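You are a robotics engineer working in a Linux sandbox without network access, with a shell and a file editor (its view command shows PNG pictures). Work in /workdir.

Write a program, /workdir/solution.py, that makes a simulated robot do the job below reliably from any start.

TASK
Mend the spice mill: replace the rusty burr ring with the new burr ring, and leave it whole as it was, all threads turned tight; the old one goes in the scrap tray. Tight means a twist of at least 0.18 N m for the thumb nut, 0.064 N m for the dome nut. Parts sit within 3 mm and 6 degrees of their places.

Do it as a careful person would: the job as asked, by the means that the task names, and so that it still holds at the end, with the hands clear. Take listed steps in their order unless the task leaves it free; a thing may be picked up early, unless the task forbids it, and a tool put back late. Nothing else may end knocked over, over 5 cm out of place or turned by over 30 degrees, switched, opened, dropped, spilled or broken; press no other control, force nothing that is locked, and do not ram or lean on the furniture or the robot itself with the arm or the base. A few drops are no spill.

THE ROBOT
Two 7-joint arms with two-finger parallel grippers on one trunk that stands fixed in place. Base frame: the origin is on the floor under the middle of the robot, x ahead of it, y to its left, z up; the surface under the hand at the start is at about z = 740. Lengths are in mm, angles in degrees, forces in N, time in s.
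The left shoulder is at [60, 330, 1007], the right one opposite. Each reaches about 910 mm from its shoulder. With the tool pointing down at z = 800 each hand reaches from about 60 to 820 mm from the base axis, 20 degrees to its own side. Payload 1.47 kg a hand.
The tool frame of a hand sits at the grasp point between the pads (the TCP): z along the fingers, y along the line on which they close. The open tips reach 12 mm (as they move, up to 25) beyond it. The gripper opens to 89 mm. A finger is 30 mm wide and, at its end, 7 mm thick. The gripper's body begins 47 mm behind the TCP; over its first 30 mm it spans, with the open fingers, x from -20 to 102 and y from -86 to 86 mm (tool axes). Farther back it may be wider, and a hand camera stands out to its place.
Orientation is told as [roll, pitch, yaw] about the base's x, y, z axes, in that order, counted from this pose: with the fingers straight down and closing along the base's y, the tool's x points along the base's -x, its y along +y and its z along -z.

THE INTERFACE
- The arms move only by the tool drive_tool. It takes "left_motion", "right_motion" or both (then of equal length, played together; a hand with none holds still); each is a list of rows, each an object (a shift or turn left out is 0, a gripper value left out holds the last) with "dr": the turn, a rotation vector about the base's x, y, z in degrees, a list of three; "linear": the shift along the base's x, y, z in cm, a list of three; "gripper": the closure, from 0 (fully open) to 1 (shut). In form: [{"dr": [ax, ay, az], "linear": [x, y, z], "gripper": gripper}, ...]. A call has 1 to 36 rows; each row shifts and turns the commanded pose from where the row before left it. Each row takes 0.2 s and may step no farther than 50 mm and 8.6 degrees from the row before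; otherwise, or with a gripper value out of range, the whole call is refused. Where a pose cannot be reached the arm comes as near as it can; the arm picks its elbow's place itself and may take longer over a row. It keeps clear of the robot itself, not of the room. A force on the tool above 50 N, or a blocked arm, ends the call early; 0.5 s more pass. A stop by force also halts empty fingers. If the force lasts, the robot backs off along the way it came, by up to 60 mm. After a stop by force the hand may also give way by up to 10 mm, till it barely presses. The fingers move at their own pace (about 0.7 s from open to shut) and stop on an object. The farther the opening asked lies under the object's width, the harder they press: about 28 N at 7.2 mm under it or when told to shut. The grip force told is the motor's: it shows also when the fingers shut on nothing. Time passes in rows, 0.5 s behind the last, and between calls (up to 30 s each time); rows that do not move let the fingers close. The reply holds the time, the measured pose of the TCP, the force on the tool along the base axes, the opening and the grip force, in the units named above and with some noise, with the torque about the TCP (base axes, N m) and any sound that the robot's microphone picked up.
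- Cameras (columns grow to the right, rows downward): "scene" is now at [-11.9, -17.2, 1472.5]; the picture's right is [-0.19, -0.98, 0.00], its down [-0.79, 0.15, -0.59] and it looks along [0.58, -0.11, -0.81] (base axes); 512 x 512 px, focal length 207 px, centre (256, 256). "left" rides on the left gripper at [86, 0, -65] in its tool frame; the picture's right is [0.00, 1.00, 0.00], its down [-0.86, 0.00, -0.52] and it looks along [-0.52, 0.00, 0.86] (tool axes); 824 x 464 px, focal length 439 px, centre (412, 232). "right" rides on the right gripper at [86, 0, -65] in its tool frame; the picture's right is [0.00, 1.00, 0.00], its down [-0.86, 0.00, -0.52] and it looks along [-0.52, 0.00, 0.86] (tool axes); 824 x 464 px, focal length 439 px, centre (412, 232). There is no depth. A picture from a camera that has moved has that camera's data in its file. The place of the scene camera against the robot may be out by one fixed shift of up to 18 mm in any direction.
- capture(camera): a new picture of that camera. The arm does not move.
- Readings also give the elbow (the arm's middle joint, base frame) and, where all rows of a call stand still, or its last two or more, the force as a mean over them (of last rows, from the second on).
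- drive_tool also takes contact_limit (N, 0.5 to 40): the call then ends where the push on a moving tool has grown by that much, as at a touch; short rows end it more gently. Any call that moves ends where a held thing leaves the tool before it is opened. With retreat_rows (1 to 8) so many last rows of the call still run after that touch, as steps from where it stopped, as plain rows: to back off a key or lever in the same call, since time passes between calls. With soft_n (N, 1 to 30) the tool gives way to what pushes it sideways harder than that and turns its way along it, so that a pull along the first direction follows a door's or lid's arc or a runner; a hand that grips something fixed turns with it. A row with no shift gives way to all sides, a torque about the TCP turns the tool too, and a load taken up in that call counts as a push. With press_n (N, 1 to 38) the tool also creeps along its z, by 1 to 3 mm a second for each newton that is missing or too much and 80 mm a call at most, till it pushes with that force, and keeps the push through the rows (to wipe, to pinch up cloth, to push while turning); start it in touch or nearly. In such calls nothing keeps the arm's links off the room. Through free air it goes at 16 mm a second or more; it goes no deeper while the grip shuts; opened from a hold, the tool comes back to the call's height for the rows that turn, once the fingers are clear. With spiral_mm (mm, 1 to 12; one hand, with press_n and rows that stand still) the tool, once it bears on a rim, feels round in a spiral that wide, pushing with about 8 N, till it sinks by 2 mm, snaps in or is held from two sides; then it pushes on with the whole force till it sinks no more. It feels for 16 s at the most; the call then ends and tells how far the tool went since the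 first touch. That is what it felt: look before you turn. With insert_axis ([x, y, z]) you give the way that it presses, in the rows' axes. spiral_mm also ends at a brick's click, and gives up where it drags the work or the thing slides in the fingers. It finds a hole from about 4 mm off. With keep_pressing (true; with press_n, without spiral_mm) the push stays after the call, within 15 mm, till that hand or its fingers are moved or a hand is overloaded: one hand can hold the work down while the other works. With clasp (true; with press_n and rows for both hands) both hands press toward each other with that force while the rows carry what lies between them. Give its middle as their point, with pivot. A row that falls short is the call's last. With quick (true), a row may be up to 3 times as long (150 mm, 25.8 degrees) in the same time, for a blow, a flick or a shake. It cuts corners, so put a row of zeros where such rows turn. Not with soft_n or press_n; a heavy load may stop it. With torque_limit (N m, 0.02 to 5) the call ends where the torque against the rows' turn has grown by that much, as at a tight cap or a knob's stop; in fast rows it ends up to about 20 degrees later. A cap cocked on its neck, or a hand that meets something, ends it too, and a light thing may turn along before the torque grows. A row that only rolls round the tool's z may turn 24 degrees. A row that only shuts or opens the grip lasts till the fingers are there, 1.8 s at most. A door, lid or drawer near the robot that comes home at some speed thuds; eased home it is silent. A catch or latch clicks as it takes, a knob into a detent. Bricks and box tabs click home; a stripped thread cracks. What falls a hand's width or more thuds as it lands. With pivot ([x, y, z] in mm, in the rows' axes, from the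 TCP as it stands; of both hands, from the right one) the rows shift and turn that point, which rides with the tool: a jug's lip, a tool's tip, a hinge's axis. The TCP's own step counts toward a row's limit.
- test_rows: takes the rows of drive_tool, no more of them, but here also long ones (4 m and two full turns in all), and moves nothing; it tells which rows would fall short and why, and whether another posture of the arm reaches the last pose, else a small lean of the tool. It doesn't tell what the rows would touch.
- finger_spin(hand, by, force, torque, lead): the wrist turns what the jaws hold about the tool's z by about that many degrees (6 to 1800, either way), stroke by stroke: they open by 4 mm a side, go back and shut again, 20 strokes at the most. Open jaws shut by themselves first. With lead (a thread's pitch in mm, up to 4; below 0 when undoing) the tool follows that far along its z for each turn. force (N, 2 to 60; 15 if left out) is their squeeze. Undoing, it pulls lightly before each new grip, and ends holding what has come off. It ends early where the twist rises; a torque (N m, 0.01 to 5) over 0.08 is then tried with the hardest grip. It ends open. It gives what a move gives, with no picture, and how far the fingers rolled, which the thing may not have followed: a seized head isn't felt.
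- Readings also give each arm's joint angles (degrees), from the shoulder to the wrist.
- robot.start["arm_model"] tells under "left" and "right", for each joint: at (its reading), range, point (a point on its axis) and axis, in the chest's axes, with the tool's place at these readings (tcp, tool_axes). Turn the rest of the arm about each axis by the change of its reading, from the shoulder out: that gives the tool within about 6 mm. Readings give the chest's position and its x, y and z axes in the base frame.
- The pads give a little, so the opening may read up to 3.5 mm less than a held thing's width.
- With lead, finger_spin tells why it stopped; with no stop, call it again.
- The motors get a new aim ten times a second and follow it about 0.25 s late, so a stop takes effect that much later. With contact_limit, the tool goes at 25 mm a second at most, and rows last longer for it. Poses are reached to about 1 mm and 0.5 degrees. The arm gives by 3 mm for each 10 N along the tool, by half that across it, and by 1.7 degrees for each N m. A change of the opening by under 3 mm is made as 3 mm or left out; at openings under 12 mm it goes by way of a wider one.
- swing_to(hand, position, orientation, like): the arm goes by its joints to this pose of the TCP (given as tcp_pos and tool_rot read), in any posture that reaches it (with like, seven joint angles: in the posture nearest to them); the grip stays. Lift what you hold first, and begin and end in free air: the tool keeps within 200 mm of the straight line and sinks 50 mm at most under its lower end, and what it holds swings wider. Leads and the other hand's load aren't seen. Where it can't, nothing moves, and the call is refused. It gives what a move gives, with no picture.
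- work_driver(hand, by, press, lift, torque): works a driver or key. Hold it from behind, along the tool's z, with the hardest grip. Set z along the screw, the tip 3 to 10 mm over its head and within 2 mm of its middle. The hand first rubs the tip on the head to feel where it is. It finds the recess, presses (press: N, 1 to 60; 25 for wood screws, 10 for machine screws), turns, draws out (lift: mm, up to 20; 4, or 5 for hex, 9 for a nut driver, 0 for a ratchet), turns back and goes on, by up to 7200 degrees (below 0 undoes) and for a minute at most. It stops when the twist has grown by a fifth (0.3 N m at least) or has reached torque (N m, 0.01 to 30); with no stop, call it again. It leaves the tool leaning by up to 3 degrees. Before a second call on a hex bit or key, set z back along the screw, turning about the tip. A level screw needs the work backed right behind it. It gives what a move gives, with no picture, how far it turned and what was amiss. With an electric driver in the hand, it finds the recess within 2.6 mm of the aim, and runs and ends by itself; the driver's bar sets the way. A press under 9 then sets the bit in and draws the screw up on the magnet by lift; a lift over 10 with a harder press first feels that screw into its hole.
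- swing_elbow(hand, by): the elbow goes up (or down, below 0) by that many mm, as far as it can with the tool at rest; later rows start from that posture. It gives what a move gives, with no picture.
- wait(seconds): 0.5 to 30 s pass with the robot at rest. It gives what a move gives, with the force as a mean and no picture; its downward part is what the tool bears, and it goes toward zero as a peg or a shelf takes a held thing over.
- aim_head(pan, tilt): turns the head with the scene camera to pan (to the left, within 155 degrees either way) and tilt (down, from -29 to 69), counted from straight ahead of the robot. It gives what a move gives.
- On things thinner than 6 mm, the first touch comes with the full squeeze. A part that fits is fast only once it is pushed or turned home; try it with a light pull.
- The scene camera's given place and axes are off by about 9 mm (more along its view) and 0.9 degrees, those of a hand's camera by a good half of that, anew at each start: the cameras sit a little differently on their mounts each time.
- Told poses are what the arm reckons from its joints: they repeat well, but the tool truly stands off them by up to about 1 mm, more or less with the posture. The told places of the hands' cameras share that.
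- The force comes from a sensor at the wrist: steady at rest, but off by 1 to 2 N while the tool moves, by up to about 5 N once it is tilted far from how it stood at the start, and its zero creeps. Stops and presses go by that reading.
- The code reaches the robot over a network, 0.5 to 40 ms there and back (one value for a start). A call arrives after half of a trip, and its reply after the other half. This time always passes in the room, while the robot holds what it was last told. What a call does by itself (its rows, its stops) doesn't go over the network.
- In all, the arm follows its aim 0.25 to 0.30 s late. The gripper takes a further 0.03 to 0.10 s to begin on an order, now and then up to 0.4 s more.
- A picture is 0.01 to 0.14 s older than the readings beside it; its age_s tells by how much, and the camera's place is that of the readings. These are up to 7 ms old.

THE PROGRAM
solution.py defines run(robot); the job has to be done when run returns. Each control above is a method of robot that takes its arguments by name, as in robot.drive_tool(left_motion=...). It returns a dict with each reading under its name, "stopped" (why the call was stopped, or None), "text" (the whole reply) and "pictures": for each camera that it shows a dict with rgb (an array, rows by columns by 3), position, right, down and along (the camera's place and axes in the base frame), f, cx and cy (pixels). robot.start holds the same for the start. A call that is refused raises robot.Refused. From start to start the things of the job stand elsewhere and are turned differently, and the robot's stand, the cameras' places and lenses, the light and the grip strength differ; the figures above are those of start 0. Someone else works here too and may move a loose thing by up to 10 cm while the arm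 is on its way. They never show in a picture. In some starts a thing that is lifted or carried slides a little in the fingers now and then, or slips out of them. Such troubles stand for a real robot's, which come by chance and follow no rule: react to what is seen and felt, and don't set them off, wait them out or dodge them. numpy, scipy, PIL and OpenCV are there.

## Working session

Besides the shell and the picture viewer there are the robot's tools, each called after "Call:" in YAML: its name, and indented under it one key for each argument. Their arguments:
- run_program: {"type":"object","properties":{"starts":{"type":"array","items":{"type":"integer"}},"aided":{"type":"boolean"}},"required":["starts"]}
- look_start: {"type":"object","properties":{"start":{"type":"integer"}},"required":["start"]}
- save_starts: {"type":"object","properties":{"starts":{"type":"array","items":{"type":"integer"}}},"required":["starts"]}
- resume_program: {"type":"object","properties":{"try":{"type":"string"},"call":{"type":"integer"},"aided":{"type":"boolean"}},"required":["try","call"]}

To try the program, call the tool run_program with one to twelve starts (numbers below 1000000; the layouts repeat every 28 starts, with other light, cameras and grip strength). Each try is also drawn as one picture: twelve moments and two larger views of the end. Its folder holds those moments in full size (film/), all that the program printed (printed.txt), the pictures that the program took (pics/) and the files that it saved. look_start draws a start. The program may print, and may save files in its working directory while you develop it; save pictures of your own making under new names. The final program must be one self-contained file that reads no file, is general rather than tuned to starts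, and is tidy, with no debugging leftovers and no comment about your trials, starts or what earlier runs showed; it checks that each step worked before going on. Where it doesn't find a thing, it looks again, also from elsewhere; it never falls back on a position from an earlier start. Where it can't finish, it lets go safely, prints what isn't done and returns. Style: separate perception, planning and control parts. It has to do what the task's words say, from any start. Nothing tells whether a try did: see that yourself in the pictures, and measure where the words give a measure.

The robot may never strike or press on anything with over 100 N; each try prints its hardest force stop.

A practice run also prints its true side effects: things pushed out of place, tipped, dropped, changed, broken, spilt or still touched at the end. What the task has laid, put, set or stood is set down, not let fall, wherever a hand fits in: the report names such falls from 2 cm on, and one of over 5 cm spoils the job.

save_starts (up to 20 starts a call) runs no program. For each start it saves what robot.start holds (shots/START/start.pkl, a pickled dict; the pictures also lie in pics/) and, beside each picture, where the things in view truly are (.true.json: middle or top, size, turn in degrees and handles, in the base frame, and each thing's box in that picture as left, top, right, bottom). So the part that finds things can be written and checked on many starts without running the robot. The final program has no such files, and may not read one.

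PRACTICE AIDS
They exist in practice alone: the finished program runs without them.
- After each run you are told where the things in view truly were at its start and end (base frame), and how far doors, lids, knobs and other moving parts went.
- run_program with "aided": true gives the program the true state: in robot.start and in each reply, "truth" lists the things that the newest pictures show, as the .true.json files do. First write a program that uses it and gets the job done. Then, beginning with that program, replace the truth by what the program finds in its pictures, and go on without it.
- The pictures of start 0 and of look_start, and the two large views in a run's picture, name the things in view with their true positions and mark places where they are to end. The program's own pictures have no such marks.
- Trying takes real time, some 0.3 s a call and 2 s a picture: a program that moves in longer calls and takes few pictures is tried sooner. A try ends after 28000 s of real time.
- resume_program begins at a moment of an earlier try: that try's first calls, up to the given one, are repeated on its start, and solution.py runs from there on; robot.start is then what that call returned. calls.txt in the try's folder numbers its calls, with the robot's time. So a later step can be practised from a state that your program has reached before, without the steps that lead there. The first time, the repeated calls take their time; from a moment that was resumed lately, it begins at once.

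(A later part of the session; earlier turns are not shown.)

```bash
cd /workdir; cat src/d_scene.py; cat dev/ed.py; cat dev/t12.py
```

```text
# ======================================================================================
# Perception: what is known of the scene
# ======================================================================================

class TableMap:
    """Where the table round the mill is bare. One picture with an edge or another colour on a cell rules it out.

    For each cell it also tells how far it is from anything not bare (room), from anything bare or known
    (strangeness) and, at the least, from the table's edge (inland). A cell that lies behind something unknown,
    as seen from the mill, counts as strange too.
    """

    CELL = 4.0
    REACH = 560.0

    def __init__(self, centre, views, things, blockers):
        self.centre, self.height = centre, centre[2]
        count = 2 * round(self.REACH / self.CELL) + 1
        self.cells = (centre + grid(*[(self.REACH, self.CELL)] * 2, (0, 1))).reshape(count, count, 3)
        self.near = np.linalg.norm(self.cells - centre, axis=2) < 150
        plain, marked = np.zeros((2, count, count), bool)
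        for view in views:
            seen, rough = self.read(view, blockers(view))
            plain |= seen & ~rough
            marked |= seen & rough
        patches, _ = ndimage.label(ndimage.binary_opening(plain & ~marked, np.ones((3, 3))))
        self.bare = np.isin(patches, patches[self.near]) & (patches > 0)
        self.room = self.distance_from(~self.bare)
        covered = self.distance_from(self.tops(things) > self.height) < 24
        hull = cv2.convexHull(np.argwhere(self.bare | self.near & covered)[:, ::-1])
        self.inland = self.distance_from(cv2.fillConvexPoly(np.zeros((count, count), np.uint8), hull, 1) == 0)
        self.strangeness = self.strangeness_beyond(self.bare | covered)

    def strangeness_beyond(self, familiar):
        """The distance from the familiar cells, or most of the way from the mill that leads over others."""
        count, middle = len(familiar), (len(familiar) // 2,) * 2
        foreign = (~ndimage.binary_fill_holes(familiar)).astype(np.float32)
        rays = cv2.warpPolar(foreign, (count, 1440), middle, count, cv2.WARP_FILL_OUTLIERS)
        crossed = cv2.warpPolar(np.cumsum(rays, 1), (count, count), middle, count, cv2.WARP_INVERSE_MAP)
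        return np.maximum(self.distance_from(familiar), 0.75 * self.CELL * ndimage.median_filter(crossed, 3))

    def read(self, view, shapes):
        """The cells that a view shows, and those that don't look like bare table."""
        pixels = view.project(self.cells)
        rays = view.eye - self.cells
        seen = view.contains(pixels, 8) & (np.linalg.norm(rays, axis=2) < 2.2 * rays[..., 2])
        seen &= sample(view.silhouette(shapes, 9).astype(np.float32), pixels) == 0
        tones = cv2.GaussianBlur(view.tones, (0, 0), 1.2)
        steps = np.linalg.norm(np.dstack([cv2.Sobel(tones, -1, *order) / 4 for order in ((1, 0), (0, 1))]), axis=2)
        rough = sample(cv2.dilate(steps / view.contrast, np.ones((5, 5), np.uint8)), pixels) > 1.0
        colours = sample(tones, pixels)[..., 1:]
        usual = seen & self.near & ~rough
        if usual.sum() < 200:
            return np.zeros_like(seen), rough
        return seen, rough | (np.linalg.norm(colours - np.median(colours[usual], 0), axis=2) > 0.1)

    def index(self, points):
        cells = np.round((points[..., :2] - self.cells[0, 0, :2]) / self.CELL).astype(int)
        return tuple(np.moveaxis(np.clip(cells, 0, len(self.cells) - 1), -1, 0))

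    def distance_from(self, cells):
        return ndimage.distance_transform_edt(~cells) * self.CELL

    def tops(self, things):
        """For each cell, the height of the highest of the things on it."""
        tops = np.full(self.near.shape, self.height)
        for thing in things:
            points = apply(thing.pose, thing.shape.points)
            np.maximum.at(tops, self.index(points), points[:, 2])
        tops[[0, -1]] = tops[:, [0, -1]] = self.height
        return ndimage.maximum_filter(tops, 3)


def apart(points, places):
    """Tells for points whether, as seen from above, they keep off all of some places."""
    offsets = points[:, None, :2] - np.reshape(places, (-1, 3))[:, :2]
    return np.all(np.linalg.norm(offsets, axis=2) > 18, 1)


def stances(shape, period):
    """The turns about the upright that a search has to try."""
    count = max(int(np.ceil(period / search_step(shape)[1])), 1)
    return [turn('z', period * k / count) for k in range(count)]


class Hunt:
    """A search for a part that may lie anyhow: on the table, in the tray, on the mill or on its own base."""

    def __init__(self, scene, part, views, shunned):
        self.scene, self.part, self.views, self.shunned = scene, part, views, shunned
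        self.others = scene.blockers(views[0], part)
        self.screens = scene.blockers(views[0], part, scene.spindle, *scene.studs)
        self.known_edges = [view.outlines(self.others) for view in views]

    def over_mill(self, points):
        return np.abs(apply(inverse(self.scene.mill.pose), points)[:, :2]).max(1) < 68

    def over_table(self, points):
        table = self.scene.table
        return (table.strangeness[table.index(points)] < 16) & ~self.over_mill(points)

    def telling(self, view, spots):
        """Which spots a view shows in the part's colour."""
        likely = apart(spots, self.shunned) & (self.part.colour.seen_at(view, spots) if self.part.colour else True)
        likely[likely] = view.shows(spots[likely], self.screens)
        return likely

    def possible(self, frame):
        scene, spot = self.scene, apply(frame, [self.part.mark])
        lowest = apply(frame, self.part.shape.corners)[:, 2].min()
        on_table = self.over_table(spot)[0] and lowest > scene.table.height - 3
        on_mill = spot[0, 2] > scene.mill.pose[2, 3] - 3 and self.over_mill(frame[None, :3, 3])[0]
        return (on_table or on_mill) and apart(spot, self.shunned)[0]

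    def rated(self, seen):
        """A sighting rated by the edges that no known thing accounts for, and by the colour at its mark."""
        traces = [Trace(view, self.part.shape, seen.pose, self.others) for view in self.views]
        support = np.concatenate([trace.support(seen.pose)[sample(edges, trace.pixels(seen.pose)[0]) < 0.5]
                                  for trace, edges in zip(traces, self.known_edges)])
        spot = apply(seen.pose, [self.part.mark])
        odd = np.mean([view.shows(spot, self.screens)[0] and not self.telling(view, spot)[0] for view in self.views])
        return seen._replace(support=float((1 - 0.25 * odd) * support.sum() / (len(support) + 30)))

    def best(self, sightings):
        return best_of(self.rated(seen) for seen in sightings if seen.points > 60 and self.possible(seen.pose))

    def on_level(self, centre, reach, over):
        """Sightings of the part in each of its lies, with its mark over a square of a level plane."""
        part, sightings = self.part, []
        for lie in part.lies:
            lying = part.resting(lie)
            x, y, z = apply(lying, part.mark)
            family = [yaw @ shift(-x, -y) @ lying for yaw in stances(part.shape, part.period if abs(lie[2, 2]) > 0.9 else 360)]
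            sightings += search(self.views, part.shape, family, centre, reach, self.others,
                                lambda view, points: over(points) & self.telling(view, points + z * UP), self.known_edges)
        return sightings

    def leaning(self, guesses):
        """The best sighting in any attitude, with the mark near where one of the guesses has it."""
        part, views, others = self.part, self.views, self.others
        place = apply(best_of(guesses).pose, part.mark)
        frames = [upright(place, yaw) @ lie @ pose(-part.mark) for lie in part.lies for yaw in range(0, 360, 3)]
        best = self.best([*guesses, *tumble(views, part.shape, frames, place, 13, 3.0, others)])
        for frame in [seen.pose for seen in (*guesses, best)]:
            best = self.best([best, *tumble(views, part.shape, [frame] * 80, apply(frame, part.mark), 4, 1.5, others)])
        return best

    def run(self, centre, reach, hint):
        """The best sighting round a centre; one that leans has to be clearly better than one that lies level."""
        scene, part = self.scene, self.part
        top = apply(scene.mill.pose, [0, 0, PLATE * scene.hopper.mounted])
        sightings = self.on_level(np.array([*centre[:2], scene.table.height]), reach, self.over_table)
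        if np.linalg.norm((centre - top)[:2]) < reach + 100:
            sightings += self.on_level(np.array([*centre[:2], top[2]]), reach, self.over_mill)
            sightings.append(scene.see_on_base(part, self.views))
        level = self.best(sightings)
        hinted = self.best([] if hint is None else [fit(self.views, part.shape, hint, LOOSE, self.others)])
        guesses = [seen for seen in (level, hinted) if seen.points]
        leaning = self.leaning(guesses) if guesses else level
        return leaning if leaning.support > level.support + 0.04 else level


class Scene:
    """The things of the job and where they were last seen."""

    def __init__(self, hands):
        self.hands = hands
        self.table = None
        self.mill = Thing('spice mill', BOX, 180)
        self.spindle = Thing('spindle', SPINDLE, 60)
        self.studs = [Thing('stud', STUD, 0) for _ in STUDS]
        self.tray = Thing('scrap tray', TRAY, 180)
        self.old_ring, self.new_ring = (
            Part(f'{age} burr ring', RING, 60, self.mill, height=-SOCKET_DEPTH, depth=SOCKET_DEPTH, rise=112, girth=44,
                 grips=ring_grips(40, 48), spare_grips=ring_grips(0, 14, 21, 25, 29), lies=lies, handles=RING_HANDLES)
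            for age, lies in (('rusty', ANY_SIDE[:3]), ('new', ANY_SIDE)))
        self.hopper = Part('hopper', HOPPER, 180, self.mill, height=0, depth=43, rise=102, girth=22,
                           grips=[shift(z=81) @ attitude(yaw) for yaw in (0, 180)], spare_grips=[],
                           lies=HOPPER_LIES, handles=HOPPER_HANDLES)
        self.crank = Part('crank', CRANK, 360, self.spindle, height=BOSS_TOP, depth=19, rise=36, girth=14,
                          grips=[shift(-30, 0, 26.5) @ attitude(180)],
                          spare_grips=[shift(x, 0, 26.5) @ attitude(yaw) for x in (-26, -44) for yaw in (0, 180)],
                          lies=CRANK_LIES, handles=CRANK_HANDLES)
        self.crank.perches = CRANK_PERCHES
        self.thumb_nuts = [Nut('thumb nut', THUMB_NUT, stud, height=PLATE, depth=14, girth=25, waist=9, lies=ANY_SIDE,
                               turns=6.0, span=72, tight=0.18, firm=0.28) for stud in self.studs]
        self.dome_nut = Nut('dome nut', DOME_NUT, self.spindle, height=BOSS_TOP + HUB_HEIGHT, depth=12, girth=24, waist=7,
                            lies=ANY_SIDE, turns=6.5, span=240, tight=0.064, firm=0.17)
        self.parts = [self.dome_nut, self.crank, *self.thumb_nuts, self.hopper, self.old_ring, self.new_ring]

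    def things(self, *left_out):
        things = [self.mill, self.spindle, *self.studs, self.tray, *self.parts]
        return [thing for thing in things if thing.known and thing not in left_out]

    def other_hand(self, hand):
        return self.hands[1 - self.hands.index(hand)]

    def blockers(self, view, *left_out):
        """The shapes that may hide something in a view."""
        hands = [hand for hand in self.hands if hand.camera is not view.camera]
        return [thing.shape.placed(thing.pose) for thing in self.things(*left_out) + hands]

    def body(self):
        """The things that make up the mill's rigid body at present, and their shape in the mill's frame."""
        things = [self.mill, *self.studs, *(part for part in (self.hopper, *self.thumb_nuts) if part.mounted)]
        shapes = [thing.shape.placed(inverse(self.mill.pose) @ thing.pose) for thing in things]
        return things, sum(shapes[1:], shapes[0])

    def assume_whole_mill(self, frame):
        self.mill.put(frame)
        self.spindle.put(frame, self.mill)
        for stud, place in zip(self.studs, STUDS):
            stud.put(frame @ shift(*place), self.mill)
        for part in (self.old_ring, self.hopper, *self.thumb_nuts, self.dome_nut):
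            part.put(part.seat, part.base)

    def find_mill(self, view, centre):
        """Searches a view for the mill; its place is good only to the error of the camera."""
        _, shape = self.body()
        level = np.array([*centre[:2], self.mill.pose[2, 3]])
        yaws = [turn('z', yaw_of(self.mill.pose) - 90) @ stance for stance in stances(shape, 180)]
        seen = best_of(search([view], shape, yaws, level, 350))
        if seen.support > 0.38:
            self.mill.put(seen.pose)
        return seen.support > 0.38

    def calibrate(self, views):
        """Finds a camera's error and the mill's pose from views of the mill from all round."""
        things, shape = self.body()
        camera, results = views[0].camera, []
        for quarter in (0, 90):
            camera.error = np.eye(4)
            seen = calibrate(views, shape, self.mill.pose @ turn('z', quarter), self.blockers(views[0], *things))
            results.append((seen, camera.error))
            if self.crank.known:
                break
        seen, error = max(results, key=lambda result: result[0].support)
        camera.calibrated = seen.support > 0.45
        camera.error = error if camera.calibrated else np.eye(4)
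        if camera.calibrated:
            self.mill.put(seen.pose)
        return camera.calibrated

    def see_on_base(self, part, views):
        """Looks for a part on its base: seated or, if it may have fallen, in any of its perches and at any height."""
        perches, play = (part.perches, part.depth / 2) if part.fallen else (part.perches[:1], 0)
        frames = [part.seat @ turn('z', yaw) @ perch for yaw in range(0, part.period or 1, 4) for perch in perches]
        guesses = likeliest(views, part.shape, frames, grid((0, 1), (0, 1), (play, 2)) + play * UP, 1.8, 3)
        spread = freedom((3, 3, 3), (3, 5, 8)) if part.fallen else freedom((1, 1, 1), (0, 4, 5))
        others = self.blockers(views[0], part)
        return best_of(fit(views, part.shape, guess, spread, others, reaches=(10, 7, 5, 3, 2, 2)) for guess in guesses)

    def find_crank(self, views):
        """Finds which way the crank points on the spindle, and how it sags."""
        seen = self.see_on_base(self.crank, views)
        if seen.support > 0.45:
            self.crank.put(seen.pose, self.spindle)
            self.crank.fallen = False
        return seen.support > 0.45

    def map_table(self, views):
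        self.table = TableMap(apply(self.mill.pose, [0, 0, -BOX_HEIGHT]), views, self.things(), self.blockers)

    def learn_colours(self, views):
        """Notes the colours of the small parts, whose outlines alone are easily mistaken."""
        for part in (self.dome_nut, self.crank, *self.thumb_nuts):
            part.colour = Colour(views, apply(part.pose, part.mark), self.blockers(views[0], part, self.spindle, *self.studs))

    def rivals(self, part):
        """The places of other parts that could be taken for this one."""
        return [other.centre for other in self.things(part, self.hopper)
                if other in self.parts and (other.shape is part.shape or not other.carrier)]

    def seek(self, thing, views, centre, reach, shunned=(), hint=None):
        """The best sighting of a thing round a centre, but off the shunned places."""
        shunned, table = [*shunned, *self.rivals(thing)], self.table
        if thing.fallen:
            return Hunt(self, thing, views, shunned).run(centre, reach, hint)
        free = (table.tops(self.things(thing)) < table.height + 10) & (table.distance_from(table.bare) < 90)
        family = [stance @ shift(*-thing.mark[:2]) for stance in stances(thing.shape, thing.period)]
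        sightings = search(views, thing.shape, family, np.array([*centre[:2], table.height]), reach,
                           self.blockers(views[0], thing),
                           lambda view, points: free[table.index(points)] & apart(points, shunned))
        sightings = sorted((seen for seen in sightings if seen.points > 60), key=lambda seen: -seen.support)
        places = {tuple(seen.pose[:2, 3] // 10): seen for seen in sightings[:12][::-1]}
        return best_of(self.polish(thing, seen, views) for seen in places.values())

    def polish(self, thing, seen, views):
        pivot = pose(apply(seen.pose, thing.shape.middle))
        return polish(views, thing.shape, seen, thing.swing, pivot, LEVEL, self.blockers(views[0], thing))

    def find(self, thing, views, centre, reach, hint=None):
        seen = self.seek(thing, views, centre, reach, hint=hint)
        if seen.support < 0.45:
            return False
        thing.put(seen.pose)
        if thing.fallen:
            self.judge_fall(thing)
        return True

    def judge_fall(self, part):
        """Tells from a fallen part's pose whether it is upright after all, and whether it is on its base."""
        x, y, z = apply(inverse(part.seat), part.pose[:3, 3])
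        if tilt_of(part.pose) < 32 and np.hypot(x, y) < 12 and -3 < z < part.depth + 3:
            part.put(part.pose, part.base)
        part.fallen = tilt_of(part.pose) > 10 and not part.mounted

    def refit(self, thing, view):
        """Looks for a loose thing near its known place."""
        swing = 12 if thing.period or thing.fallen else 0
        seen = self.polish(thing, fit_nearby(view, thing.shape, thing.pose, 10, swing, self.blockers(view, thing)), [view])
        if seen.support > 0.44:
            thing.put(seen.pose)
        return seen.support > 0.44

    def refit_mill(self, view):
        """Looks for the mill near its known place; a view that shows too little of it changes nothing."""
        things, shape = self.body()
        others, spread = self.blockers(view, *things), freedom((4, 4, 1), (0, 0, 1))
        seen = fit_nearby(view, shape, self.mill.pose, 6, 0, others, spread)
        if seen.points < 130:
            return True
        seen = polish([view], shape, seen, 4, seen.pose, spread, others)
        if seen.support > 0.36:
            self.mill.put(seen.pose)
        return seen.support > 0.36

    def refit_spindle(self, view):
        """Looks for the bare spindle, which may stand a little off the mill's axis, and for the turn of its hexagon."""
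        others = self.blockers(view, self.spindle)
        seen = fit_nearby(view, SPINDLE, self.spindle.pose, 6, 0, others, freedom((3, 3, 0), (0, 0, 0)))
        if seen.points < 60:
            return True
        if seen.support < 0.42:
            return False
        others.append(SPINDLE_THREAD.placed(seen.pose))
        shank = best_of(fit([view], SHANK, seen.pose @ turn('z', yaw), freedom((1, 1, 0.5), (0, 0, 6)), others,
                            reaches=(3, 2, 2, 2)) for yaw in range(-30, 30, 6))
        yaw = yaw_of(shank.pose if shank.support > 0.45 else seen.pose)
        self.spindle.put(upright(seen.pose[:3, 3], yaw), self.mill)
        return True

    def refit_held(self, part, view):
        """Looks whether a held part has slid or swung between the pads; the hopper's round boss may also turn there."""
        others = self.blockers(view, part)
        seen = fit_in_hand(view, part.shape, part.pose, others)
        if part is self.hopper:
            seen = polish([view], part.shape, seen, part.swing, seen.pose, SNUG, others)
        if seen.support > 0.45 and (distance(seen.pose, part.pose) > 1.5 or angle_between(seen.pose, part.pose) > 3):
            part.put(seen.pose, part.carrier)

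    def see_on_seat(self, part, view):
        """Looks how high over its seat a part stands, and how it is turned."""
        shifts, others = grid((0, 1), (0, 1), (10, 1)) + 10 * UP, self.blockers(view, part)
        seen = fit_among(view, part.shape, part.pose, [part.pose], shifts, SNUG, others)
        return polish([view], part.shape, seen, part.swing, seen.pose, SNUG, others)
def sub(p,*pairs):
    p='/workdir/'+p; s=open(p).read()
    for a,b in pairs:
        if isinstance(a,tuple):
            i=s.index(a[0]); j=s.index(a[1],i) if a[1] else len(s); s=s[:i]+b+s[j:]
        else:
            assert s.count(a)==1,(p,a,s.count(a)); s=s.replace(a,b)
    open(p,'w').write(s)
from off import *
import json,types
g=lib('a','b','c','d','e','f'); globals().update(g)
class FH:
    def __init__(s,st,side): s.side=side; s.arm=Arm(st,side); s.camera=Camera(); s.pose=s.aim=s.arm.home; s.load=None; s.shape=hand_shape(89)
def allthings(i):
    out={}
    for f in glob.glob(f'/workdir/shots/{i}/pics/*.true.json'):
        tj=json.load(open(f)); tj=tj['things'] if isinstance(tj,dict) else tj
        for t in tj:
            if 'centre' in t: out[t['name']]=t
    return out
ims=[]
for i in [int(a) for a in sys.argv[1:]] or range(28):
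    st=pickle.load(open(f'/workdir/shots/{i}/start.pkl','rb')); T=allthings(i); t0=time.time()
    hs=[FH(st,'left'),FH(st,'right')]; hs[0].camera.calibrated=True
    sc=Scene(hs); pl=Planner(sc); m=np.array([*T['hopper']['centre'][:2],822.])
    sc.assume_whole_mill(pose(m)); sc.crank.put(sc.crank.seat@turn('y',-2.6),sc.spindle)
    sc.tray.put(upright([*T['scrap tray']['centre'][:2],740],T['scrap tray']['yaw']))
    n=T['new burr ring']; sc.new_ring.put(upright([*n['centre'][:2],740],n['yaw']))
    sc.map_table([]); tb=sc.table; rel=tb.cells-m
    foot=-182
    tb.bare=(rel[...,0]>-262)&(rel[...,0]<300)&(rel[...,1]>foot+8)&(rel[...,1]<153)&(tb.distance_from(tb.tops(sc.things())>740)>8)
    tb.room=tb.distance_from(~tb.bare); tb.strangeness=tb.strangeness_beyond(tb.bare|(tb.distance_from(tb.tops(sc.things())>740)<24))
    tb.inland=tb.distance_from(~((rel[...,0]>-262)&(rel[...,0]<450)&(rel[...,1]>foot-25)&(rel[...,1]<153)))
    out=[f'{i} m{m[:2]} r{n["centre"][:2]-m[:2]}']
    try:
        pl.share_work(); w=pl.worker; h=sc.other_hand(w); w.camera.calibrated=True; hold=cheapest(pl.holds(h),''); h.pose=hold.tool; out.append(f'W{w.side[0]} hold{hold.cost:.1f}')
        for part in sc.parts[:5]:
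            if part is sc.dome_nut: hand=w; tool=pl.stroke_end(w,part,1)
            elif isinstance(part,Nut): hand=pl.thumb_nut_hand(part); tool=hand.arm.within_reach(pl.stroke_end(hand,part,1))
            else:
                h.pose=h.arm.home; c,hand,grip=pl.grip_on_mill(part); tool=part.pose@grip
            hand.camera.calibrated=True
            hand.pose=hand.aim=tool; part.put(part.pose,hand); hand.load=part; hand.pose=hand.aim=raised(tool,part.rise)
            goal=cheapest([pl.parking(hand,part,inverse(part.local),pl.reserved(part))],'park '+part.name).tool; r=pl.route(hand,raised(goal,HOVER),part.girth)
            P=goal@part.local; c=pl.grip_cost(hand,pl.obstacles_for(hand,part),part,P,inverse(part.local))
            out.append(f'{part.name[:2]} {hand.side[0]} {(apply(P,part.shape.middle)-m)[:2].round()} y{yaw_of(goal):.0f} c{c:.1f}')
            part.put(P); hand.load=None; hand.pose=hand.aim=hand.arm.home
        c,hand,grip=pl.grip_on_mill(sc.old_ring); tool=sc.old_ring.pose@grip; ts=cheapest(pl.tray_spots(hand,grip),'tray')
        out.append(f'old {hand.side[0]} y{yaw_of(tool):.0f} c{c:.1f} tray y{yaw_of(ts.tool):.0f}'); sc.old_ring.put(ts.tool@inverse(grip))
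        c,hand,grip=pl.grip_on_table(sc.new_ring,True); out.append(f'new {hand.side[0]} y{yaw_of(sc.new_ring.pose@grip):.0f} c{c:.1f} L{180-tilt_of(grip):.0f}')
        if tilt_of(grip)>145:
            t=pl.ledge(hand,grip); sc.new_ring.put(t@inverse(grip)); c,hand,grip=pl.grip_on_table(sc.new_ring,True); out.append(f'ledge {(sc.new_ring.pose[:3,3]-m).round()} {hand.side[0]} y{yaw_of(sc.new_ring.pose@grip):.0f} c{c:.1f} L{180-tilt_of(grip):.0f}')
        sc.new_ring.put(sc.new_ring.seat,sc.mill)
        for part in sc.parts[4::-1]:
            hands=[w] if part in (sc.dome_nut,sc.crank) else [pl.thumb_nut_hand(part)] if isinstance(part,Nut) else hs
            if part is sc.dome_nut: h.pose=hold.tool
            c,hand,grip=pl.grip_on_table(part,True); out.append(f'{part.name[:2]}{c:.1f}'+('' if any(grip is g for g in part.grips) else 'SPARE')); part.put(part.seat,part.base)
    except Trouble as e: out.append('TROUBLE '+str(e))
    print(*out,'%.0fs'%(time.time()-t0),sep='|',flush=True)
    im=np.zeros(tb.bare.shape+(3,),np.uint8); im[tb.bare]=(70,110,70); tp=tb.tops(sc.things())-740; im[tp>0]=np.clip(100+tp[tp>0],0,255)[:,None]*np.array([1,.6,.4])
    ims.append(cv2.resize(im[215:65:-1,190:90:-1],None,fx=1.7,fy=1.7,interpolation=cv2.INTER_NEAREST))
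mont(ims,7)
```

```bash
cd /workdir; cat dev/slides.py; ls runs | tail -30; for r in runs/02[0-5]*; do grep -H "slipped" $r/printed.txt; done | head -60
```

```text
import sys,glob,os,numpy as np
from rec import calls
from scipy.spatial.transform import Rotation as R
np.set_printoptions(suppress=True,precision=1)
for d in sorted(glob.glob('/workdir/runs/02[1235]_start*'))[int(sys.argv[1])::2]:
    if not os.path.exists(d+'/rec.pkl') or 'TEST DROP' in open(d+'/printed.txt').read(): continue
    run=os.path.basename(d); prev={}
    for n,name,k,r in calls(run):
        if not isinstance(r,dict) or 'left_tcp_pos' not in r or not r.get('truth'): continue
        for h in ('left','right'):
            p=np.array(r[h+'_tcp_pos']); M=R.from_euler('xyz',r[h+'_tool_rot'],degrees=True).as_matrix()@np.diag([-1,1,-1.])
            ts=[t for t in r['truth'] if 'centre' in t and any(x in t['name'] for x in ('crank','nut','ring','hopper'))]
            held=r[h+'_grip_force']>8 and ts
            if held:
                t=min(ts,key=lambda t:np.linalg.norm(np.array(t['centre'])-p-M[:,2]*(45 if 'hopper' in t['name'] else 17))); loc=M.T@(np.array(t['centre'])-p)
                if h in prev and prev[h][0]==t['name'] and np.linalg.norm(p-prev[h][2])>8 and np.linalg.norm(prev[h][1])<60:
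                    dl=loc-prev[h][1]
                    if np.linalg.norm(dl)>2.2 and np.linalg.norm(np.array(t['centre'])-prev[h][3])>1: print(run,n,t['name'],dl,'tilt',t['tilt'],'gap',r[h+'_finger_gap'],'moved %.0f'%np.linalg.norm(p-prev[h][2]))
                prev[h]=(t['name'],loc,p,np.array(t['centre']))
            else: prev.pop(h,None)
022_start243
022_start244
023_start282
023_start283
023_start284
023_start286
023_start287
023_start288
023_start289
023_start294
023_start296
023_start298
023_start305
023_start306
024_start1000
024_start1001
024_start1002
024_start1003
024_start1004
024_start1005
024_start1006
024_start1007
024_start1008
024_start1009
024_start1010
024_start1011
025_start1000
025_start1002
025_start1006
025_start1009
runs/020_start112/printed.txt:[426] Trying to take off the thumb nut: the thumb nut slipped out of the fingers.
runs/020_start116/printed.txt:[1376] Trying to put on the thumb nut: the thumb nut slipped out of the fingers.
runs/020_start131/printed.txt:[144] Trying to take off the crank: the crank slipped out of the fingers.
runs/020_start138/printed.txt:[3474] Trying to put on the dome nut: the dome nut slipped out of the fingers.
runs/021_start201/printed.txt:[191] Trying to take off the thumb nut: the thumb nut slipped out of the fingers.
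runs/021_start201/printed.txt:[420] Trying to put on the thumb nut: the thumb nut slipped out of the fingers.
runs/021_start201/printed.txt:[561] Trying to put on the thumb nut: the thumb nut slipped out of the fingers.
runs/021_start203/printed.txt:[103] Trying to take off the crank: the crank slipped out of the fingers.
runs/021_start205/printed.txt:[193] Trying to take off the thumb nut: the thumb nut slipped out of the fingers.
runs/021_start218/printed.txt:[188] Trying to take off the thumb nut: the thumb nut slipped out of the fingers.
runs/022_start226/printed.txt:[309] Trying to take off the rusty burr ring: the rusty burr ring slipped out of the fingers.
runs/022_start226/printed.txt:[391] Trying to put on the new burr ring: the new burr ring slipped out of the fingers.
runs/022_start226/printed.txt:[804] Trying to put on the thumb nut: the thumb nut slipped out of the fingers.
runs/022_start228/printed.txt:[403] Trying to put on the new burr ring: the new burr ring slipped out of the fingers.
runs/022_start228/printed.txt:[730] Trying to put on the dome nut: the dome nut slipped out of the fingers.
runs/022_start230/printed.txt:[81] Trying to take off the dome nut: the dome nut slipped out of the fingers.
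runs/022_start230/printed.txt:[279] Trying to take off the crank: the crank slipped out of the fingers.
runs/022_start232/printed.txt:[195] Trying to take off the thumb nut: the thumb nut slipped out of the fingers.
runs/022_start232/printed.txt:[571] Trying to put on the thumb nut: the thumb nut slipped out of the fingers.
runs/022_start233/printed.txt:[276] Trying to take off the thumb nut: the thumb nut slipped out of the fingers.
runs/022_start238/printed.txt:[321] Trying to take off the rusty burr ring: the rusty burr ring slipped out of the fingers.
runs/022_start239/printed.txt:[113] Trying to take off the crank: the crank slipped out of the fingers.
runs/022_start239/printed.txt:[572] Trying to put on the new burr ring: the new burr ring slipped out of the fingers.
runs/022_start242/printed.txt:[295] Trying to take off the hopper: the hopper slipped out of the fingers.
runs/022_start242/printed.txt:[507] Trying to put on the thumb nut: the thumb nut slipped out of the fingers.
runs/022_start243/printed.txt:[128] Trying to take off the crank: the crank slipped out of the fingers.
runs/022_start244/printed.txt:[107] Trying to take off the crank: the crank slipped out of the fingers.
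runs/022_start244/printed.txt:[218] Trying to take off the crank: the crank slipped out of the fingers.
runs/023_start283/printed.txt:[563] Trying to put on the thumb nut: the thumb nut slipped out of the fingers.
runs/023_start286/printed.txt:[346] Trying to put on the new burr ring: the new burr ring slipped out of the fingers.
runs/023_start296/printed.txt:[520] Trying to put on the thumb nut: the thumb nut slipped out of the fingers.
runs/023_start306/printed.txt:[399] Trying to take off the rusty burr ring: the rusty burr ring slipped out of the fingers.
runs/023_start306/printed.txt:[712] Trying to take off the rusty burr ring: the rusty burr ring slipped out of the fingers.
runs/024_start1006/printed.txt:Trying to take off the crank: the crank slipped out of the fingers.
runs/024_start1006/printed.txt:Trying to take off the thumb nut: the thumb nut slipped out of the fingers.
runs/024_start1007/printed.txt:Trying to take off the rusty burr ring: the rusty burr ring slipped out of the fingers.
runs/024_start1008/printed.txt:Trying to take off the crank: the crank slipped out of the fingers.
runs/025_start1006/printed.txt:[585] Trying to put on the crank: the crank slipped out of the fingers.
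runs/025_start1009/printed.txt:[659] Trying to put on the crank: the crank slipped out of the fingers.
runs/025_start1009/printed.txt:[689] Trying to put on the crank: the crank slipped out of the fingers.
```

```bash
cd /workdir; for r in runs/025*; do echo == $r; cat $r/printed.txt | cut -c1-200; done; grep -l "no clear way" runs/*/printed.txt
```

```text
== runs/025_start1000
[492] The thumb nut is tight at 0.30 N m after 6.3 turns.
[594] The thumb nut is tight at 0.29 N m after 6.2 turns.
[673] The dome nut is tight at 0.22 N m after 6.1 turns.
[684] The mill is mended, and the rusty ring is in the scrap tray.
[684] t=1374
== runs/025_start1002
[378] Trying to put on the hopper: the hopper did not go onto its seat.
[480] The thumb nut is tight at 0.30 N m after 6.1 turns.
[586] The thumb nut is tight at 0.29 N m after 6.1 turns.
[663] The dome nut is tight at 0.20 N m after 6.1 turns.
[674] The mill is mended, and the rusty ring is in the scrap tray.
[674] t=1366
== runs/025_start1006
[469] The thumb nut is tight at 0.29 N m after 6.0 turns.
[564] The thumb nut is tight at 0.33 N m after 6.1 turns.
[585] Trying to put on the crank: the crank slipped out of the fingers.
[674] Trying to put on the crank: found no way to get at the fallen crank.
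[767] Trying to put on the crank: the crank was not found.
[917] Trying to put on the crank: the crank was not found.
[1043] Trying to put on the crank: found no way to get at the fallen crank.
[1070] Trying to put on the crank: found no way to get at the fallen crank.
[1087] Trying to put on the crank: found no way to get at the fallen crank.
[1104] Trying to put on the crank: found no way to get at the fallen crank.
[1175] Trying to put on the crank: found no way to get at the fallen crank.
[1240] Trying to put on the crank: the crank was not found.
[1245] Not done: put on the crank; put on the dome nut; clear the hands
[1245] t=2843
== runs/025_start1009
[423] Trying to put on the thumb nut: the thumb nut was not where it had been seen.
[541] The thumb nut is tight at 0.34 N m after 6.2 turns.
[642] The thumb nut is tight at 0.33 N m after 6.1 turns.
[659] Trying to put on the crank: the crank slipped out of the fingers.
[689] Trying to put on the crank: the crank slipped out of the fingers.
[749] Trying to put on the crank: found no way to take up the crank.
[867] The dome nut is tight at 0.39 N m after 6.1 turns.
[877] The mill is mended, and the rusty ring is in the scrap tray.
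[877] t=1736
runs/024_start1000/printed.txt
runs/024_start1007/printed.txt
```

```bash
cd /workdir; for r in runs/024*; do echo == $r; grep -v "is tight" $r/printed.txt | cut -c1-200; done; cat dev/probe.py
```

```text
== runs/024_start1000
Trying to put on the crank: found no clear way for the hand.
The mill is mended, and the rusty ring is in the scrap tray.
== runs/024_start1001
The mill is mended, and the rusty ring is in the scrap tray.
== runs/024_start1002
Trying to put on the hopper: the hopper did not go onto its seat.
Trying to put on the hopper: the hopper did not go onto its seat.
The mill is mended, and the rusty ring is in the scrap tray.
== runs/024_start1003
The mill is mended, and the rusty ring is in the scrap tray.
== runs/024_start1004
The mill is mended, and the rusty ring is in the scrap tray.
== runs/024_start1005
The mill is mended, and the rusty ring is in the scrap tray.
== runs/024_start1006
Trying to take off the crank: the crank slipped out of the fingers.
Trying to take off the thumb nut: the thumb nut slipped out of the fingers.
Trying to take off the thumb nut: the thumb nut was not between the fingers.
Trying to take off the thumb nut: the left hand met something on its way.
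Trying to take off the thumb nut: the left hand met something on its way.
Trying to take off the thumb nut: the left hand met something on its way.
Trying to take off the thumb nut: the left hand met something on its way.
Trying to take off the thumb nut: the left hand met something on its way.
Trying to take off the thumb nut: the left hand met something on its way.
Trying to take off the thumb nut: the left hand met something on its way.
Trying to take off the thumb nut: the left hand met something on its way.
Trying to let go safely: the left hand met something on its way.
Trying to let go safely: the left hand met something on its way.
Not done: take off the thumb nut; take off the hopper; take off the rusty burr ring; put on the new burr ring; put on the hopper; put on the thumb nut; put on the thumb nut; put on the crank; put on t
== runs/024_start1007
Trying to take off the rusty burr ring: the rusty burr ring slipped out of the fingers.
Trying to put on the crank: found no clear way for the hand.
The mill is mended, and the rusty ring is in the scrap tray.
== runs/024_start1008
Trying to take off the crank: the crank slipped out of the fingers.
Trying to put on the hopper: the hopper did not go onto its seat.
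The mill is mended, and the rusty ring is in the scrap tray.
== runs/024_start1009
Trying to put on the hopper: the hopper did not go onto its seat.
The mill is mended, and the rusty ring is in the scrap tray.
== runs/024_start1010
The mill is mended, and the rusty ring is in the scrap tray.
== runs/024_start1011
The mill is mended, and the rusty ring is in the scrap tray.


# ---------------- development probe (not part of the final program)
import pickle as _pk, time as _tm, os as _os, traceback as _tb, builtins as _bi, sys as _sys
np.set_printoptions(suppress=True,precision=1,linewidth=220)
_REPLAY=globals().get('_REPLAY')      # (folder, calls)
_DROPS=globals().get('_DROPS')
class _Stop(BaseException): pass
class _Proxy:
    def __init__(s,robot,log):
        s._r=robot; s.n=0; s.log=log; s.rec=open('rec.pkl','wb'); s.Refused=robot.Refused; s.src=None; s.truth=[]; s.t=0
        s.start=robot.start
        if _REPLAY:
            s.src=open(_REPLAY[0]+'/rec.pkl','rb'); s.start=s._unpack(_pk.load(s.src)[2])
        s._save('start',{},s.start)
    def _unpack(s,r):
        if isinstance(r,dict) and r.get('pictures'):
            r=dict(r); r['pictures']={k:{**p,'rgb':cv2.imdecode(p['rgb'],1)} for k,p in r['pictures'].items()}
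        return r
    def _save(s,name,k,r):
        if isinstance(r,dict):
            r=dict(r)
            r['pictures']={c:{**p,'rgb':cv2.imencode('.png',np.asarray(p['rgb']))[1]} for c,p in (r.get('pictures') or {}).items()}
        _pk.dump((name,k,r),s.rec); s.rec.flush()
    def __getattr__(s,name):
        def f(**k):
            if s.src and s.n<_REPLAY[1]:
                try: n0,k0,r=_pk.load(s.src)
                except EOFError: raise _Stop('end of record')
                if n0!=name or [len(v) for v in k0.values() if isinstance(v,list)]!=[len(v) for v in k.values() if isinstance(v,list)]: raise _Stop('replay differs at call %d: %s / %s'%(s.n+1,n0,name))
                r=s._unpack(r)
            else:
                try: r=getattr(s._r,name)(**k)
                except s.Refused as e: r=str(e)
            s.n+=1; s._save(name,k,r)
            if s.n>(1700 if _DROPS else 1300) or s.t>(5500 if _DROPS else 3800): raise _Stop('cap')
            if isinstance(r,str): s.log('   %d %s REFUSED %s'%(s.n,name,r)); raise s.Refused(r)
            s.t=r.get('time',s.t)
            if r.get('truth'): s.truth=r['truth']
            if name=='capture': s.log('   %d capture %s'%(s.n,k['camera'])); return r
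            h=k.get('hand') or ('left' if 'left_motion' in k else 'right')
            ex=[l for l in r['text'].split('\n') if l and not l.startswith(('left_','right_','chest','head','time','left joints','right joints','stops so far'))]
            opt={a:b for a,b in k.items() if a in('contact_limit','torque_limit','press_n','spiral_mm')}
            s.log('   %d %s %s n%d %s t%.0f p%s r%s F%s Tz%.2f g%.1f j3=%.0f %s'%(s.n,name[:5],h[0],len(k.get(h+'_motion',[])),opt or '',s.t,r[h+'_tcp_pos'],r[h+'_tool_rot'],r[h+'_contact_force'],r[h+'_torque'][2],r[h+'_finger_gap'],r[h+'_joint angles'][2],' '.join(ex)[:170]))
            return r
        return f
def _show(x):
    if isinstance(x,Sighting): return 'seen(%s yaw %.1f tilt %.1f sup %.2f/%d)'%(x.pose[:3,3],yaw_of(x.pose),tilt_of(x.pose),x.support,x.points) if x.pose is not None else 'seen(None)'
    if isinstance(x,Choice): return 'choice(%.1f %s %s)'%(x.cost,x.hand.side,_show(x.tool))
    if isinstance(x,np.ndarray) and x.shape==(4,4): return '%s yaw %.0f tilt %.0f'%(x[:3,3],yaw_of(x),min(tilt_of(x),180-tilt_of(x)))
    if isinstance(x,Thing): return x.name
    if isinstance(x,Hand): return x.side
    if isinstance(x,(bool,int,str,np.bool_)): return str(x)
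    if isinstance(x,float): return '%.2f'%x
    return '.'
def run(robot):
    f=open('log.txt','w')
    def log(*a): _bi.print(*a,file=f,flush=True)
    px=_Proxy(robot,log); G=globals()
    def both(*a): log('PRINT',*a); _bi.print('[%d]'%px.n,*a)
    G['print']=both
    def wrapf(owner,name,enter):
        fn=owner[name] if isinstance(owner,dict) else getattr(owner,name)
        def w(*a,**k):
            if enter:
                log('==',name,*[_show(x) for x in a[1:]]); return fn(*a,**k)
            t=_tm.time(); r=fn(*a,**k); things=[x for x in a if isinstance(x,Thing)]; tr=''
            if things and things[0].local is not None:
                c=apply(things[0].pose,things[0].shape.middle); key={'spice mill':'mill box'}.get(things[0].name,things[0].name)
                ts=[q for q in px.truth if key in q['name'] and 'centre' in q]
                if ts: q=min(ts,key=lambda q:np.linalg.norm(q['centre']-c)); tr='ERR %s truth yaw %s tilt %s'%(c-q['centre'],q['yaw'],q['tilt'])
            log('  *',name,*[_show(x) for x in things],'->',_show(r),tr,'%.1fs'%(_tm.time()-t)); return r
        if isinstance(owner,dict): owner[name]=w
        else: setattr(owner,name,w)
    for n in ('fit_among','calibrate','cheapest'):
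        if n!='cheapest': wrapf(G,n,False)
    for n,v in list(vars(Job).items()):
        if callable(v) and not isinstance(v,staticmethod) and n not in('__init__','taking_off','putting_on','run','attempt','free_hands','seat_pose','employ','travel'): wrapf(Job,n,True)
    for n in ('seek','find','refit','refit_held','refit_spindle','see_on_seat','find_crank'): wrapf(Scene,n,False)
    for n in ('grip_to_turn_over',): wrapf(Planner,n,False)
    if _DROPS:
        rng=np.random.default_rng(int(np.asarray(px.start['pictures']['left']['rgb']).sum())); plain=Hand.drive; dropped=collections.Counter()
        def drive(self,rows,**o):
            part=self.load
            if part and len(rows)>=3 and 'press_n' not in o and not part.fallen and not dropped[id(part)]:
                hit=np.flatnonzero(rng.random(min(len(rows),34))<_DROPS*(0.5 if part.name=='hopper' else 1))
                if len(hit):
                    k=int(hit[0]); dropped[id(part)]+=1; g=self.gap
                    rows=[dict(r) for r in rows[:k+2]]; rows[k].update(grip_row(g+8))
                    plain(self,rows+[STILL],**o); both('TEST DROP',part.name,part.centre)
                    return plain(self,[grip_row(max(g-9,0))])
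            return plain(self,rows,**o)
        Hand.drive=drive
    job=G['_JOB']=Job(px)
    try: job.run()
    except _Stop as e: both('STOP',e)
    except Exception: both(_tb.format_exc()[-900:])
    both('t=%.0f'%px.t)
```

```bash
cd /workdir; cat dev/ll; W=260 dev/ll 025_start1002 345 400
```

```text
#!/bin/bash
# ll run first last [every]
python /workdir/dev/l.py $1 $2 $3 | sed 's/drive l //; s/drive r /R /; s/stopped in row/row/; s/(left hand)//; s/(right hand)//; s/ j3=[-0-9]*//; s/the commanded pose.*//' | awk -v e=${4:-1} '(NR-1)%e==0 || /^==|PRINT|\*/' | cut -c1-${W:-135}
 345 n4 t686 p[665.5 -30.3 805.5] r[0 40 -171] F[0 -0.2 -1.5] Tz0.04 g44.1
== insert left new burr ring
 346 n9 t688 p[665.4 -31.2 965.5] r[0 40 -171] F[0.7 -0.5 -1.7] Tz0.08 g44.1
 347 n10 t690 p[497.6 65.4 966] r[0 40.2 -150] F[0.7 -0.1 -1.3] Tz0.07 g44.1
 348 n2 {cl: 10} t691 p[497.6 65.5 966.1] r[0.1 40.2 -150] F[0.7 -0.1 -1.4] Tz0.06 g44.1
 349 n2 {cl: 10} t692 p[498.7 66.2 964.6] r[0.1 40.1 -149.5] F[0.3 -0.3 -1.4] Tz0.07 g44.1
 350 capture left
 * fit_among -> seen([505.1 69.8 921.5] yaw 60.2 tilt 0.2 sup 0.67/416) 0.1s
 * refit_held new burr ring ->  ERR [-0.2 0 0.3] ty 60 tilt 0 0.1s
 * fit_among -> seen([505.2 69.5 822.6] yaw -0.1 tilt 0 sup 0.81/205) 0.0s
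 351 n2 t694 p[498.8 66.5 965.4] r[0.1 40.1 -149.5] F[0.5 -0.3 -1.4] Tz0.07 g44.1
== sink left new burr ring [499.2 65.7 853.9] yaw -150 tilt 40
 352 n36 {cl: 3} t700 p[499 66 864.8] r[0.1 40.1 -149.5] F[0.8 0.1 -1.5] Tz0.04 g44.1 row 28 : TOUCH
 353 n13 {cl: 3} t701 p[498.9 66.1 864.5] r[0.1 40.1 -149.5] F[0.6 -0.3 -2.1] Tz0.07 g44.1 row 3 : TOUCH
 354 n3 {'press_n': 6 'spiral_mm': 3} t704 p[498.4 66.5 853.4] r[-0.4 40.1 -150] F[0.2 0 0.5] Tz0.07 g44.1 the left tool went since the first touch: [-0.4 0.4 -11.1] row 3 (l
 355 n1 t705 p[498.4 66.5 853.4] r[-0.5 40.1 -150] F[0.4 -0.1 0.7] Tz0.05 g58.3
 356 n4 t706 p[498.5 66.4 898.9] r[-0.4 40.1 -150] F[0.7 0 -0.3] Tz0.05 g58.3
== check_seat left new burr ring
== check_mill left
 357 capture left
 * fit_among -> seen([504.6 69.6 822.1] yaw -0.1 tilt 0 sup 0.84/110) 0.0s
 * fit_among -> seen([504.8 69.8 811.1] yaw 60 tilt 0.6 sup 0.72/341) 0.0s
 * see_on_seat new burr ring -> seen([504.8 69.8 811.1] yaw 60 tilt 0.6 sup 0.72/341) ERR [0.2 -1.5 0.6] ty 60 tilt 0 0.1s
 * fit_among -> seen([505 70.3 822.6] yaw 5.4 tilt 0 sup 0.63/243) 0.0s
 * refit_spindle -> True 0.1s
== put_on hopper
== recover hopper
== park_loads hopper
== fetch hopper
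== grip_on_table hopper
== send_home right
== pick_up hopper choice(0 left [0 0 81] yaw -180 tilt 0)
== send_home right
 358 n3 t708 p[498.7 66.3 955.2] r[-0.4 40.1 -150] F[0.8 0.2 0] Tz0.03 g58.3
 359 n1 t709 p[498.5 66.5 954.1] r[-0.4 40.1 -150] F[0.7 -0.3 0.1] Tz0.07 g35.5
 360 n13 t712 p[689.3 85.9 954.4] r[-0.2 0 149.6] F[0.4 0.1 0.2] Tz0.00 g35.5
 361 n2 t713 p[689.1 85.3 925.6] r[-0.2 0 149.7] F[0.3 0.1 0] Tz0.00 g35.5
 362 n13 {cl: 10} t716 p[689.5 85.5 866.1] r[-0.2 0 149.7] F[0.5 -0.3 -0.1] Tz0.00 g35.5
 363 capture left
 * fit_among -> seen([689.9 85.8 740] yaw -30.1 tilt 0 sup 0.76/383) 0.1s
 * refit hopper -> True ERR [-0.1 -0.2 -0] ty 150 tilt 0 0.2s
 364 n2 t717 p[689.6 85.4 855.6] r[-0.2 0 149.7] F[0.8 -0.3 0.2] Tz0.00 g35.5
 365 n12 {cl: 5} t720 p[689.8 85.8 821.3] r[-0.2 0 149.7] F[0.4 -0.1 -0.2] Tz0.00 g35.5
 366 n1 t721 p[689.9 85.7 821.4] r[-0.2 0 149.7] F[0.7 0.2 0.4] Tz-0.06 g22
 367 n4 t723 p[689.4 85.3 844] r[-0.2 0 149.7] F[0.5 -0.2 -2.7] Tz-0.01 g22
== insert left hopper
 368 n9 t725 p[688.8 86 1005.9] r[-0.3 1.1 149.7] F[0.7 0.1 -2.5] Tz-0.01 g22
 369 n10 t728 p[504 69.6 1006.4] r[-0.2 -0.1 179.6] F[0.7 0.1 -2.6] Tz0.00 g22
 370 n2 {cl: 10} t728 p[504.2 69.6 1006] r[-0.2 -0.1 179.6] F[0.7 0.2 -3] Tz-0.01 g22
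 371 capture left
 * fit_among -> seen([503.6 69.5 924.9] yaw -0.4 tilt 0.3 sup 0.69/327) 0.1s
 * refit_held hopper ->  ERR [0 -0.3 -0.4] ty 180 tilt 0 0.2s
 * fit_among -> seen([504.9 69.9 822.2] yaw -0.1 tilt 0 sup 0.75/121) 0.0s
 372 n2 t730 p[504.2 69.6 1006] r[-0.2 -0.1 179.6] F[0.7 0 -2.5] Tz0.00 g22
== sink left hopper [505.3 69.4 904] yaw -180 tilt 0
 373 n36 {cl: 3} t738 p[504.6 69.1 927.2] r[-0.2 -0.2 179.6] F[1.4 -0.4 -2.2] Tz0.00 g22 row 36 : TOUCH
 374 n23 {cl: 3} t739 p[504.6 69.2 927.2] r[-0.2 -0.2 179.6] F[0.8 -0.1 -2] Tz0.00 g22 row 3 : TOUCH
 375 n3 {'press_n': 6 'spiral_mm': 3} t756 p[505.2 70.5 927.1] r[-0.3 0.1 -179.3] F[-0.1 -0.6 3.3] Tz0.00 g22 the left tool went since the first touch: [0.2 1.6 -0.1]
 376 n3 {'press_n': 6 'spiral_mm': 4} t773 p[505.4 71.2 927.1] r[-0.1 0.1 -179.6] F[0.5 -0.4 3.2] Tz-0.01 g22 the left tool went since the first touch: [-0.2 0.6 0]
 377 n3 {'press_n': 6 'spiral_mm': 5} t790 p[505.1 76.3 926.8] r[-0.2 0.1 179.7] F[0.1 -0.1 3.2] Tz0.00 g22 the left tool went since the first touch: [0 5.1 -0.1]
 378 n28 {cl: 20} t796 p[505.4 76.7 1003.1] r[-0.1 0.1 179.7] F[0.5 -0.3 -3.2] Tz-0.01 g22
PRINT Trying to put on the hopper: the hopper did not go onto its seat.
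== put_on hopper
== recover hopper
== park_loads hopper
== insert left hopper
 379 n2 t797 p[505.3 69.5 1002.8] r[-0.1 0.1 179.7] F[0.5 -0.4 -3] Tz-0.01 g22
 380 n2 t798 p[505.1 69.7 1006.5] r[-0.1 0.1 179.7] F[0.2 -0.4 -2.6] Tz-0.01 g22
 381 n2 {cl: 10} t798 p[505 69.7 1006.3] r[-0.1 0.1 179.7] F[0.6 -0.5 -3] Tz-0.01 g22
 382 capture left
 * fit_among -> seen([504.7 69.5 925.2] yaw -0.2 tilt 0.2 sup 0.68/327) 0.1s
 * refit_held hopper ->  ERR [0 -0.3 -0.1] ty 180 tilt 0 0.2s
 * fit_among -> seen([504.9 70 822.3] yaw -0.1 tilt 0 sup 0.76/119) 0.0s
== sink left hopper [505.3 69.4 904] yaw -180 tilt 0
 383 n36 {cl: 3} t807 p[505.6 69.4 927.1] r[-0.1 0 179.7] F[0.2 -0.1 -2.5] Tz0.00 g22 row 36 : TOUCH
 384 n23 {cl: 3} t808 p[505.3 69.5 927.1] r[-0.2 0 179.7] F[0.3 0.1 -2.1] Tz0.01 g22 row 3 : TOUCH
 385 n3 {'press_n': 6 'spiral_mm': 3} t816 p[503.7 69.2 902.9] r[-0.1 0.1 -179.6] F[2 -0.1 -1.5] Tz0.08 g22 the left tool went since the first touch: [-2 0 -0.3] row 3 (left h
 386 n1 t817 p[503.7 69.2 902.9] r[-0.1 0.1 -179.7] F[0.4 -0.1 -0.3] Tz-0.01 g35.5
 387 n4 t819 p[503.8 69.6 948.5] r[-0.1 0.1 -179.6] F[0.6 -0.4 0] Tz-0.01 g35.5
== check_seat left hopper
== check_mill left
 388 capture left
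 * fit_among -> seen([503.9 69.3 822.5] yaw -0.6 tilt 0 sup 0.66/266) 0.0s
 * fit_among -> seen([503.9 69.3 822.5] yaw -0 tilt 0.1 sup 0.75/371) 0.0s
 * see_on_seat hopper -> seen([503.9 69.3 822.5] yaw -0 tilt 0.1 sup 0.75/371) ERR [-0.1 -0.7 0.5] ty 180 tilt 0 0.1s
== put_on thumb nut
== recover thumb nut
== park_loads thumb nut
== fetch thumb nut
== grip_on_table thumb nut
== send_home right
== pick_up thumb nut choice(0 left [0 0 29] yaw 30 tilt 0)
== send_home right
 389 n5 t821 p[626.8 21.8 947.2] r[-0.1 0 179.3] F[0.7 0.4 0.2] Tz-0.01 g35.5
 390 n4 t822 p[625.7 21.4 873.8] r[-0.1 0 179.3] F[0.1 0 -0.4] Tz-0.01 g35.5
 391 n13 {cl: 10} t825 p[626.2 21.7 814.3] r[-0.1 0.1 179.3] F[0.6 0 -0.3] Tz-0.01 g35.5
 392 capture left
 * fit_among -> seen([626.4 21 740] yaw -212 tilt 0 sup 0.63/154) 0.0s
 * refit thumb nut -> True ERR [-0.6 0 -0] ty 174 tilt 0 0.1s
 393 n2 t826 p[626.6 21.2 804.4] r[-0.1 0.2 178] F[0.4 -0.1 0.1] Tz0.00 g35.5
 394 n12 {cl: 5} t829 p[626.5 20.8 769.4] r[-0.1 0.1 178] F[0.4 -0.4 0.1] Tz-0.01 g35.5
 395 n1 t830 p[626.6 20.7 769.6] r[-0.1 0.2 178] F[0.3 -0.4 0.2] Tz0.00 g26
 396 n4 t832 p[626.4 21 792.4] r[-0.1 0.1 178] F[0.4 -0.2 -0.6] Tz0.00 g26
== insert left thumb nut
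 397 n8 t834 p[626.3 20.7 936.7] r[-0.1 0.1 178] F[0.1 0 -0.5] Tz-0.01 g26
 398 n17 t838 p[450.8 17.3 936.6] r[-0.1 0.2 80.4] F[0.7 -0.4 -0.4] Tz-0.01 g26
 399 n11 {cl: 10} t840 p[450.7 18 888.8] r[-0.2 0.3 80.4] F[0.2 -0.3 -0.4] Tz0.00 g26
 400 capture left
 * fit_among -> seen([450.9 18.1 859.3] yaw 50.4 tilt 0.4 sup 0.85/156) 0.1s
 * refit_held thumb nut ->  ERR [1.1 0.1 0.2] ty 77 tilt 0 0.1s
 * fit_among -> seen([503.7 69.7 821.8] yaw -0.7 tilt 0 sup 0.48/187) 0.0s
```

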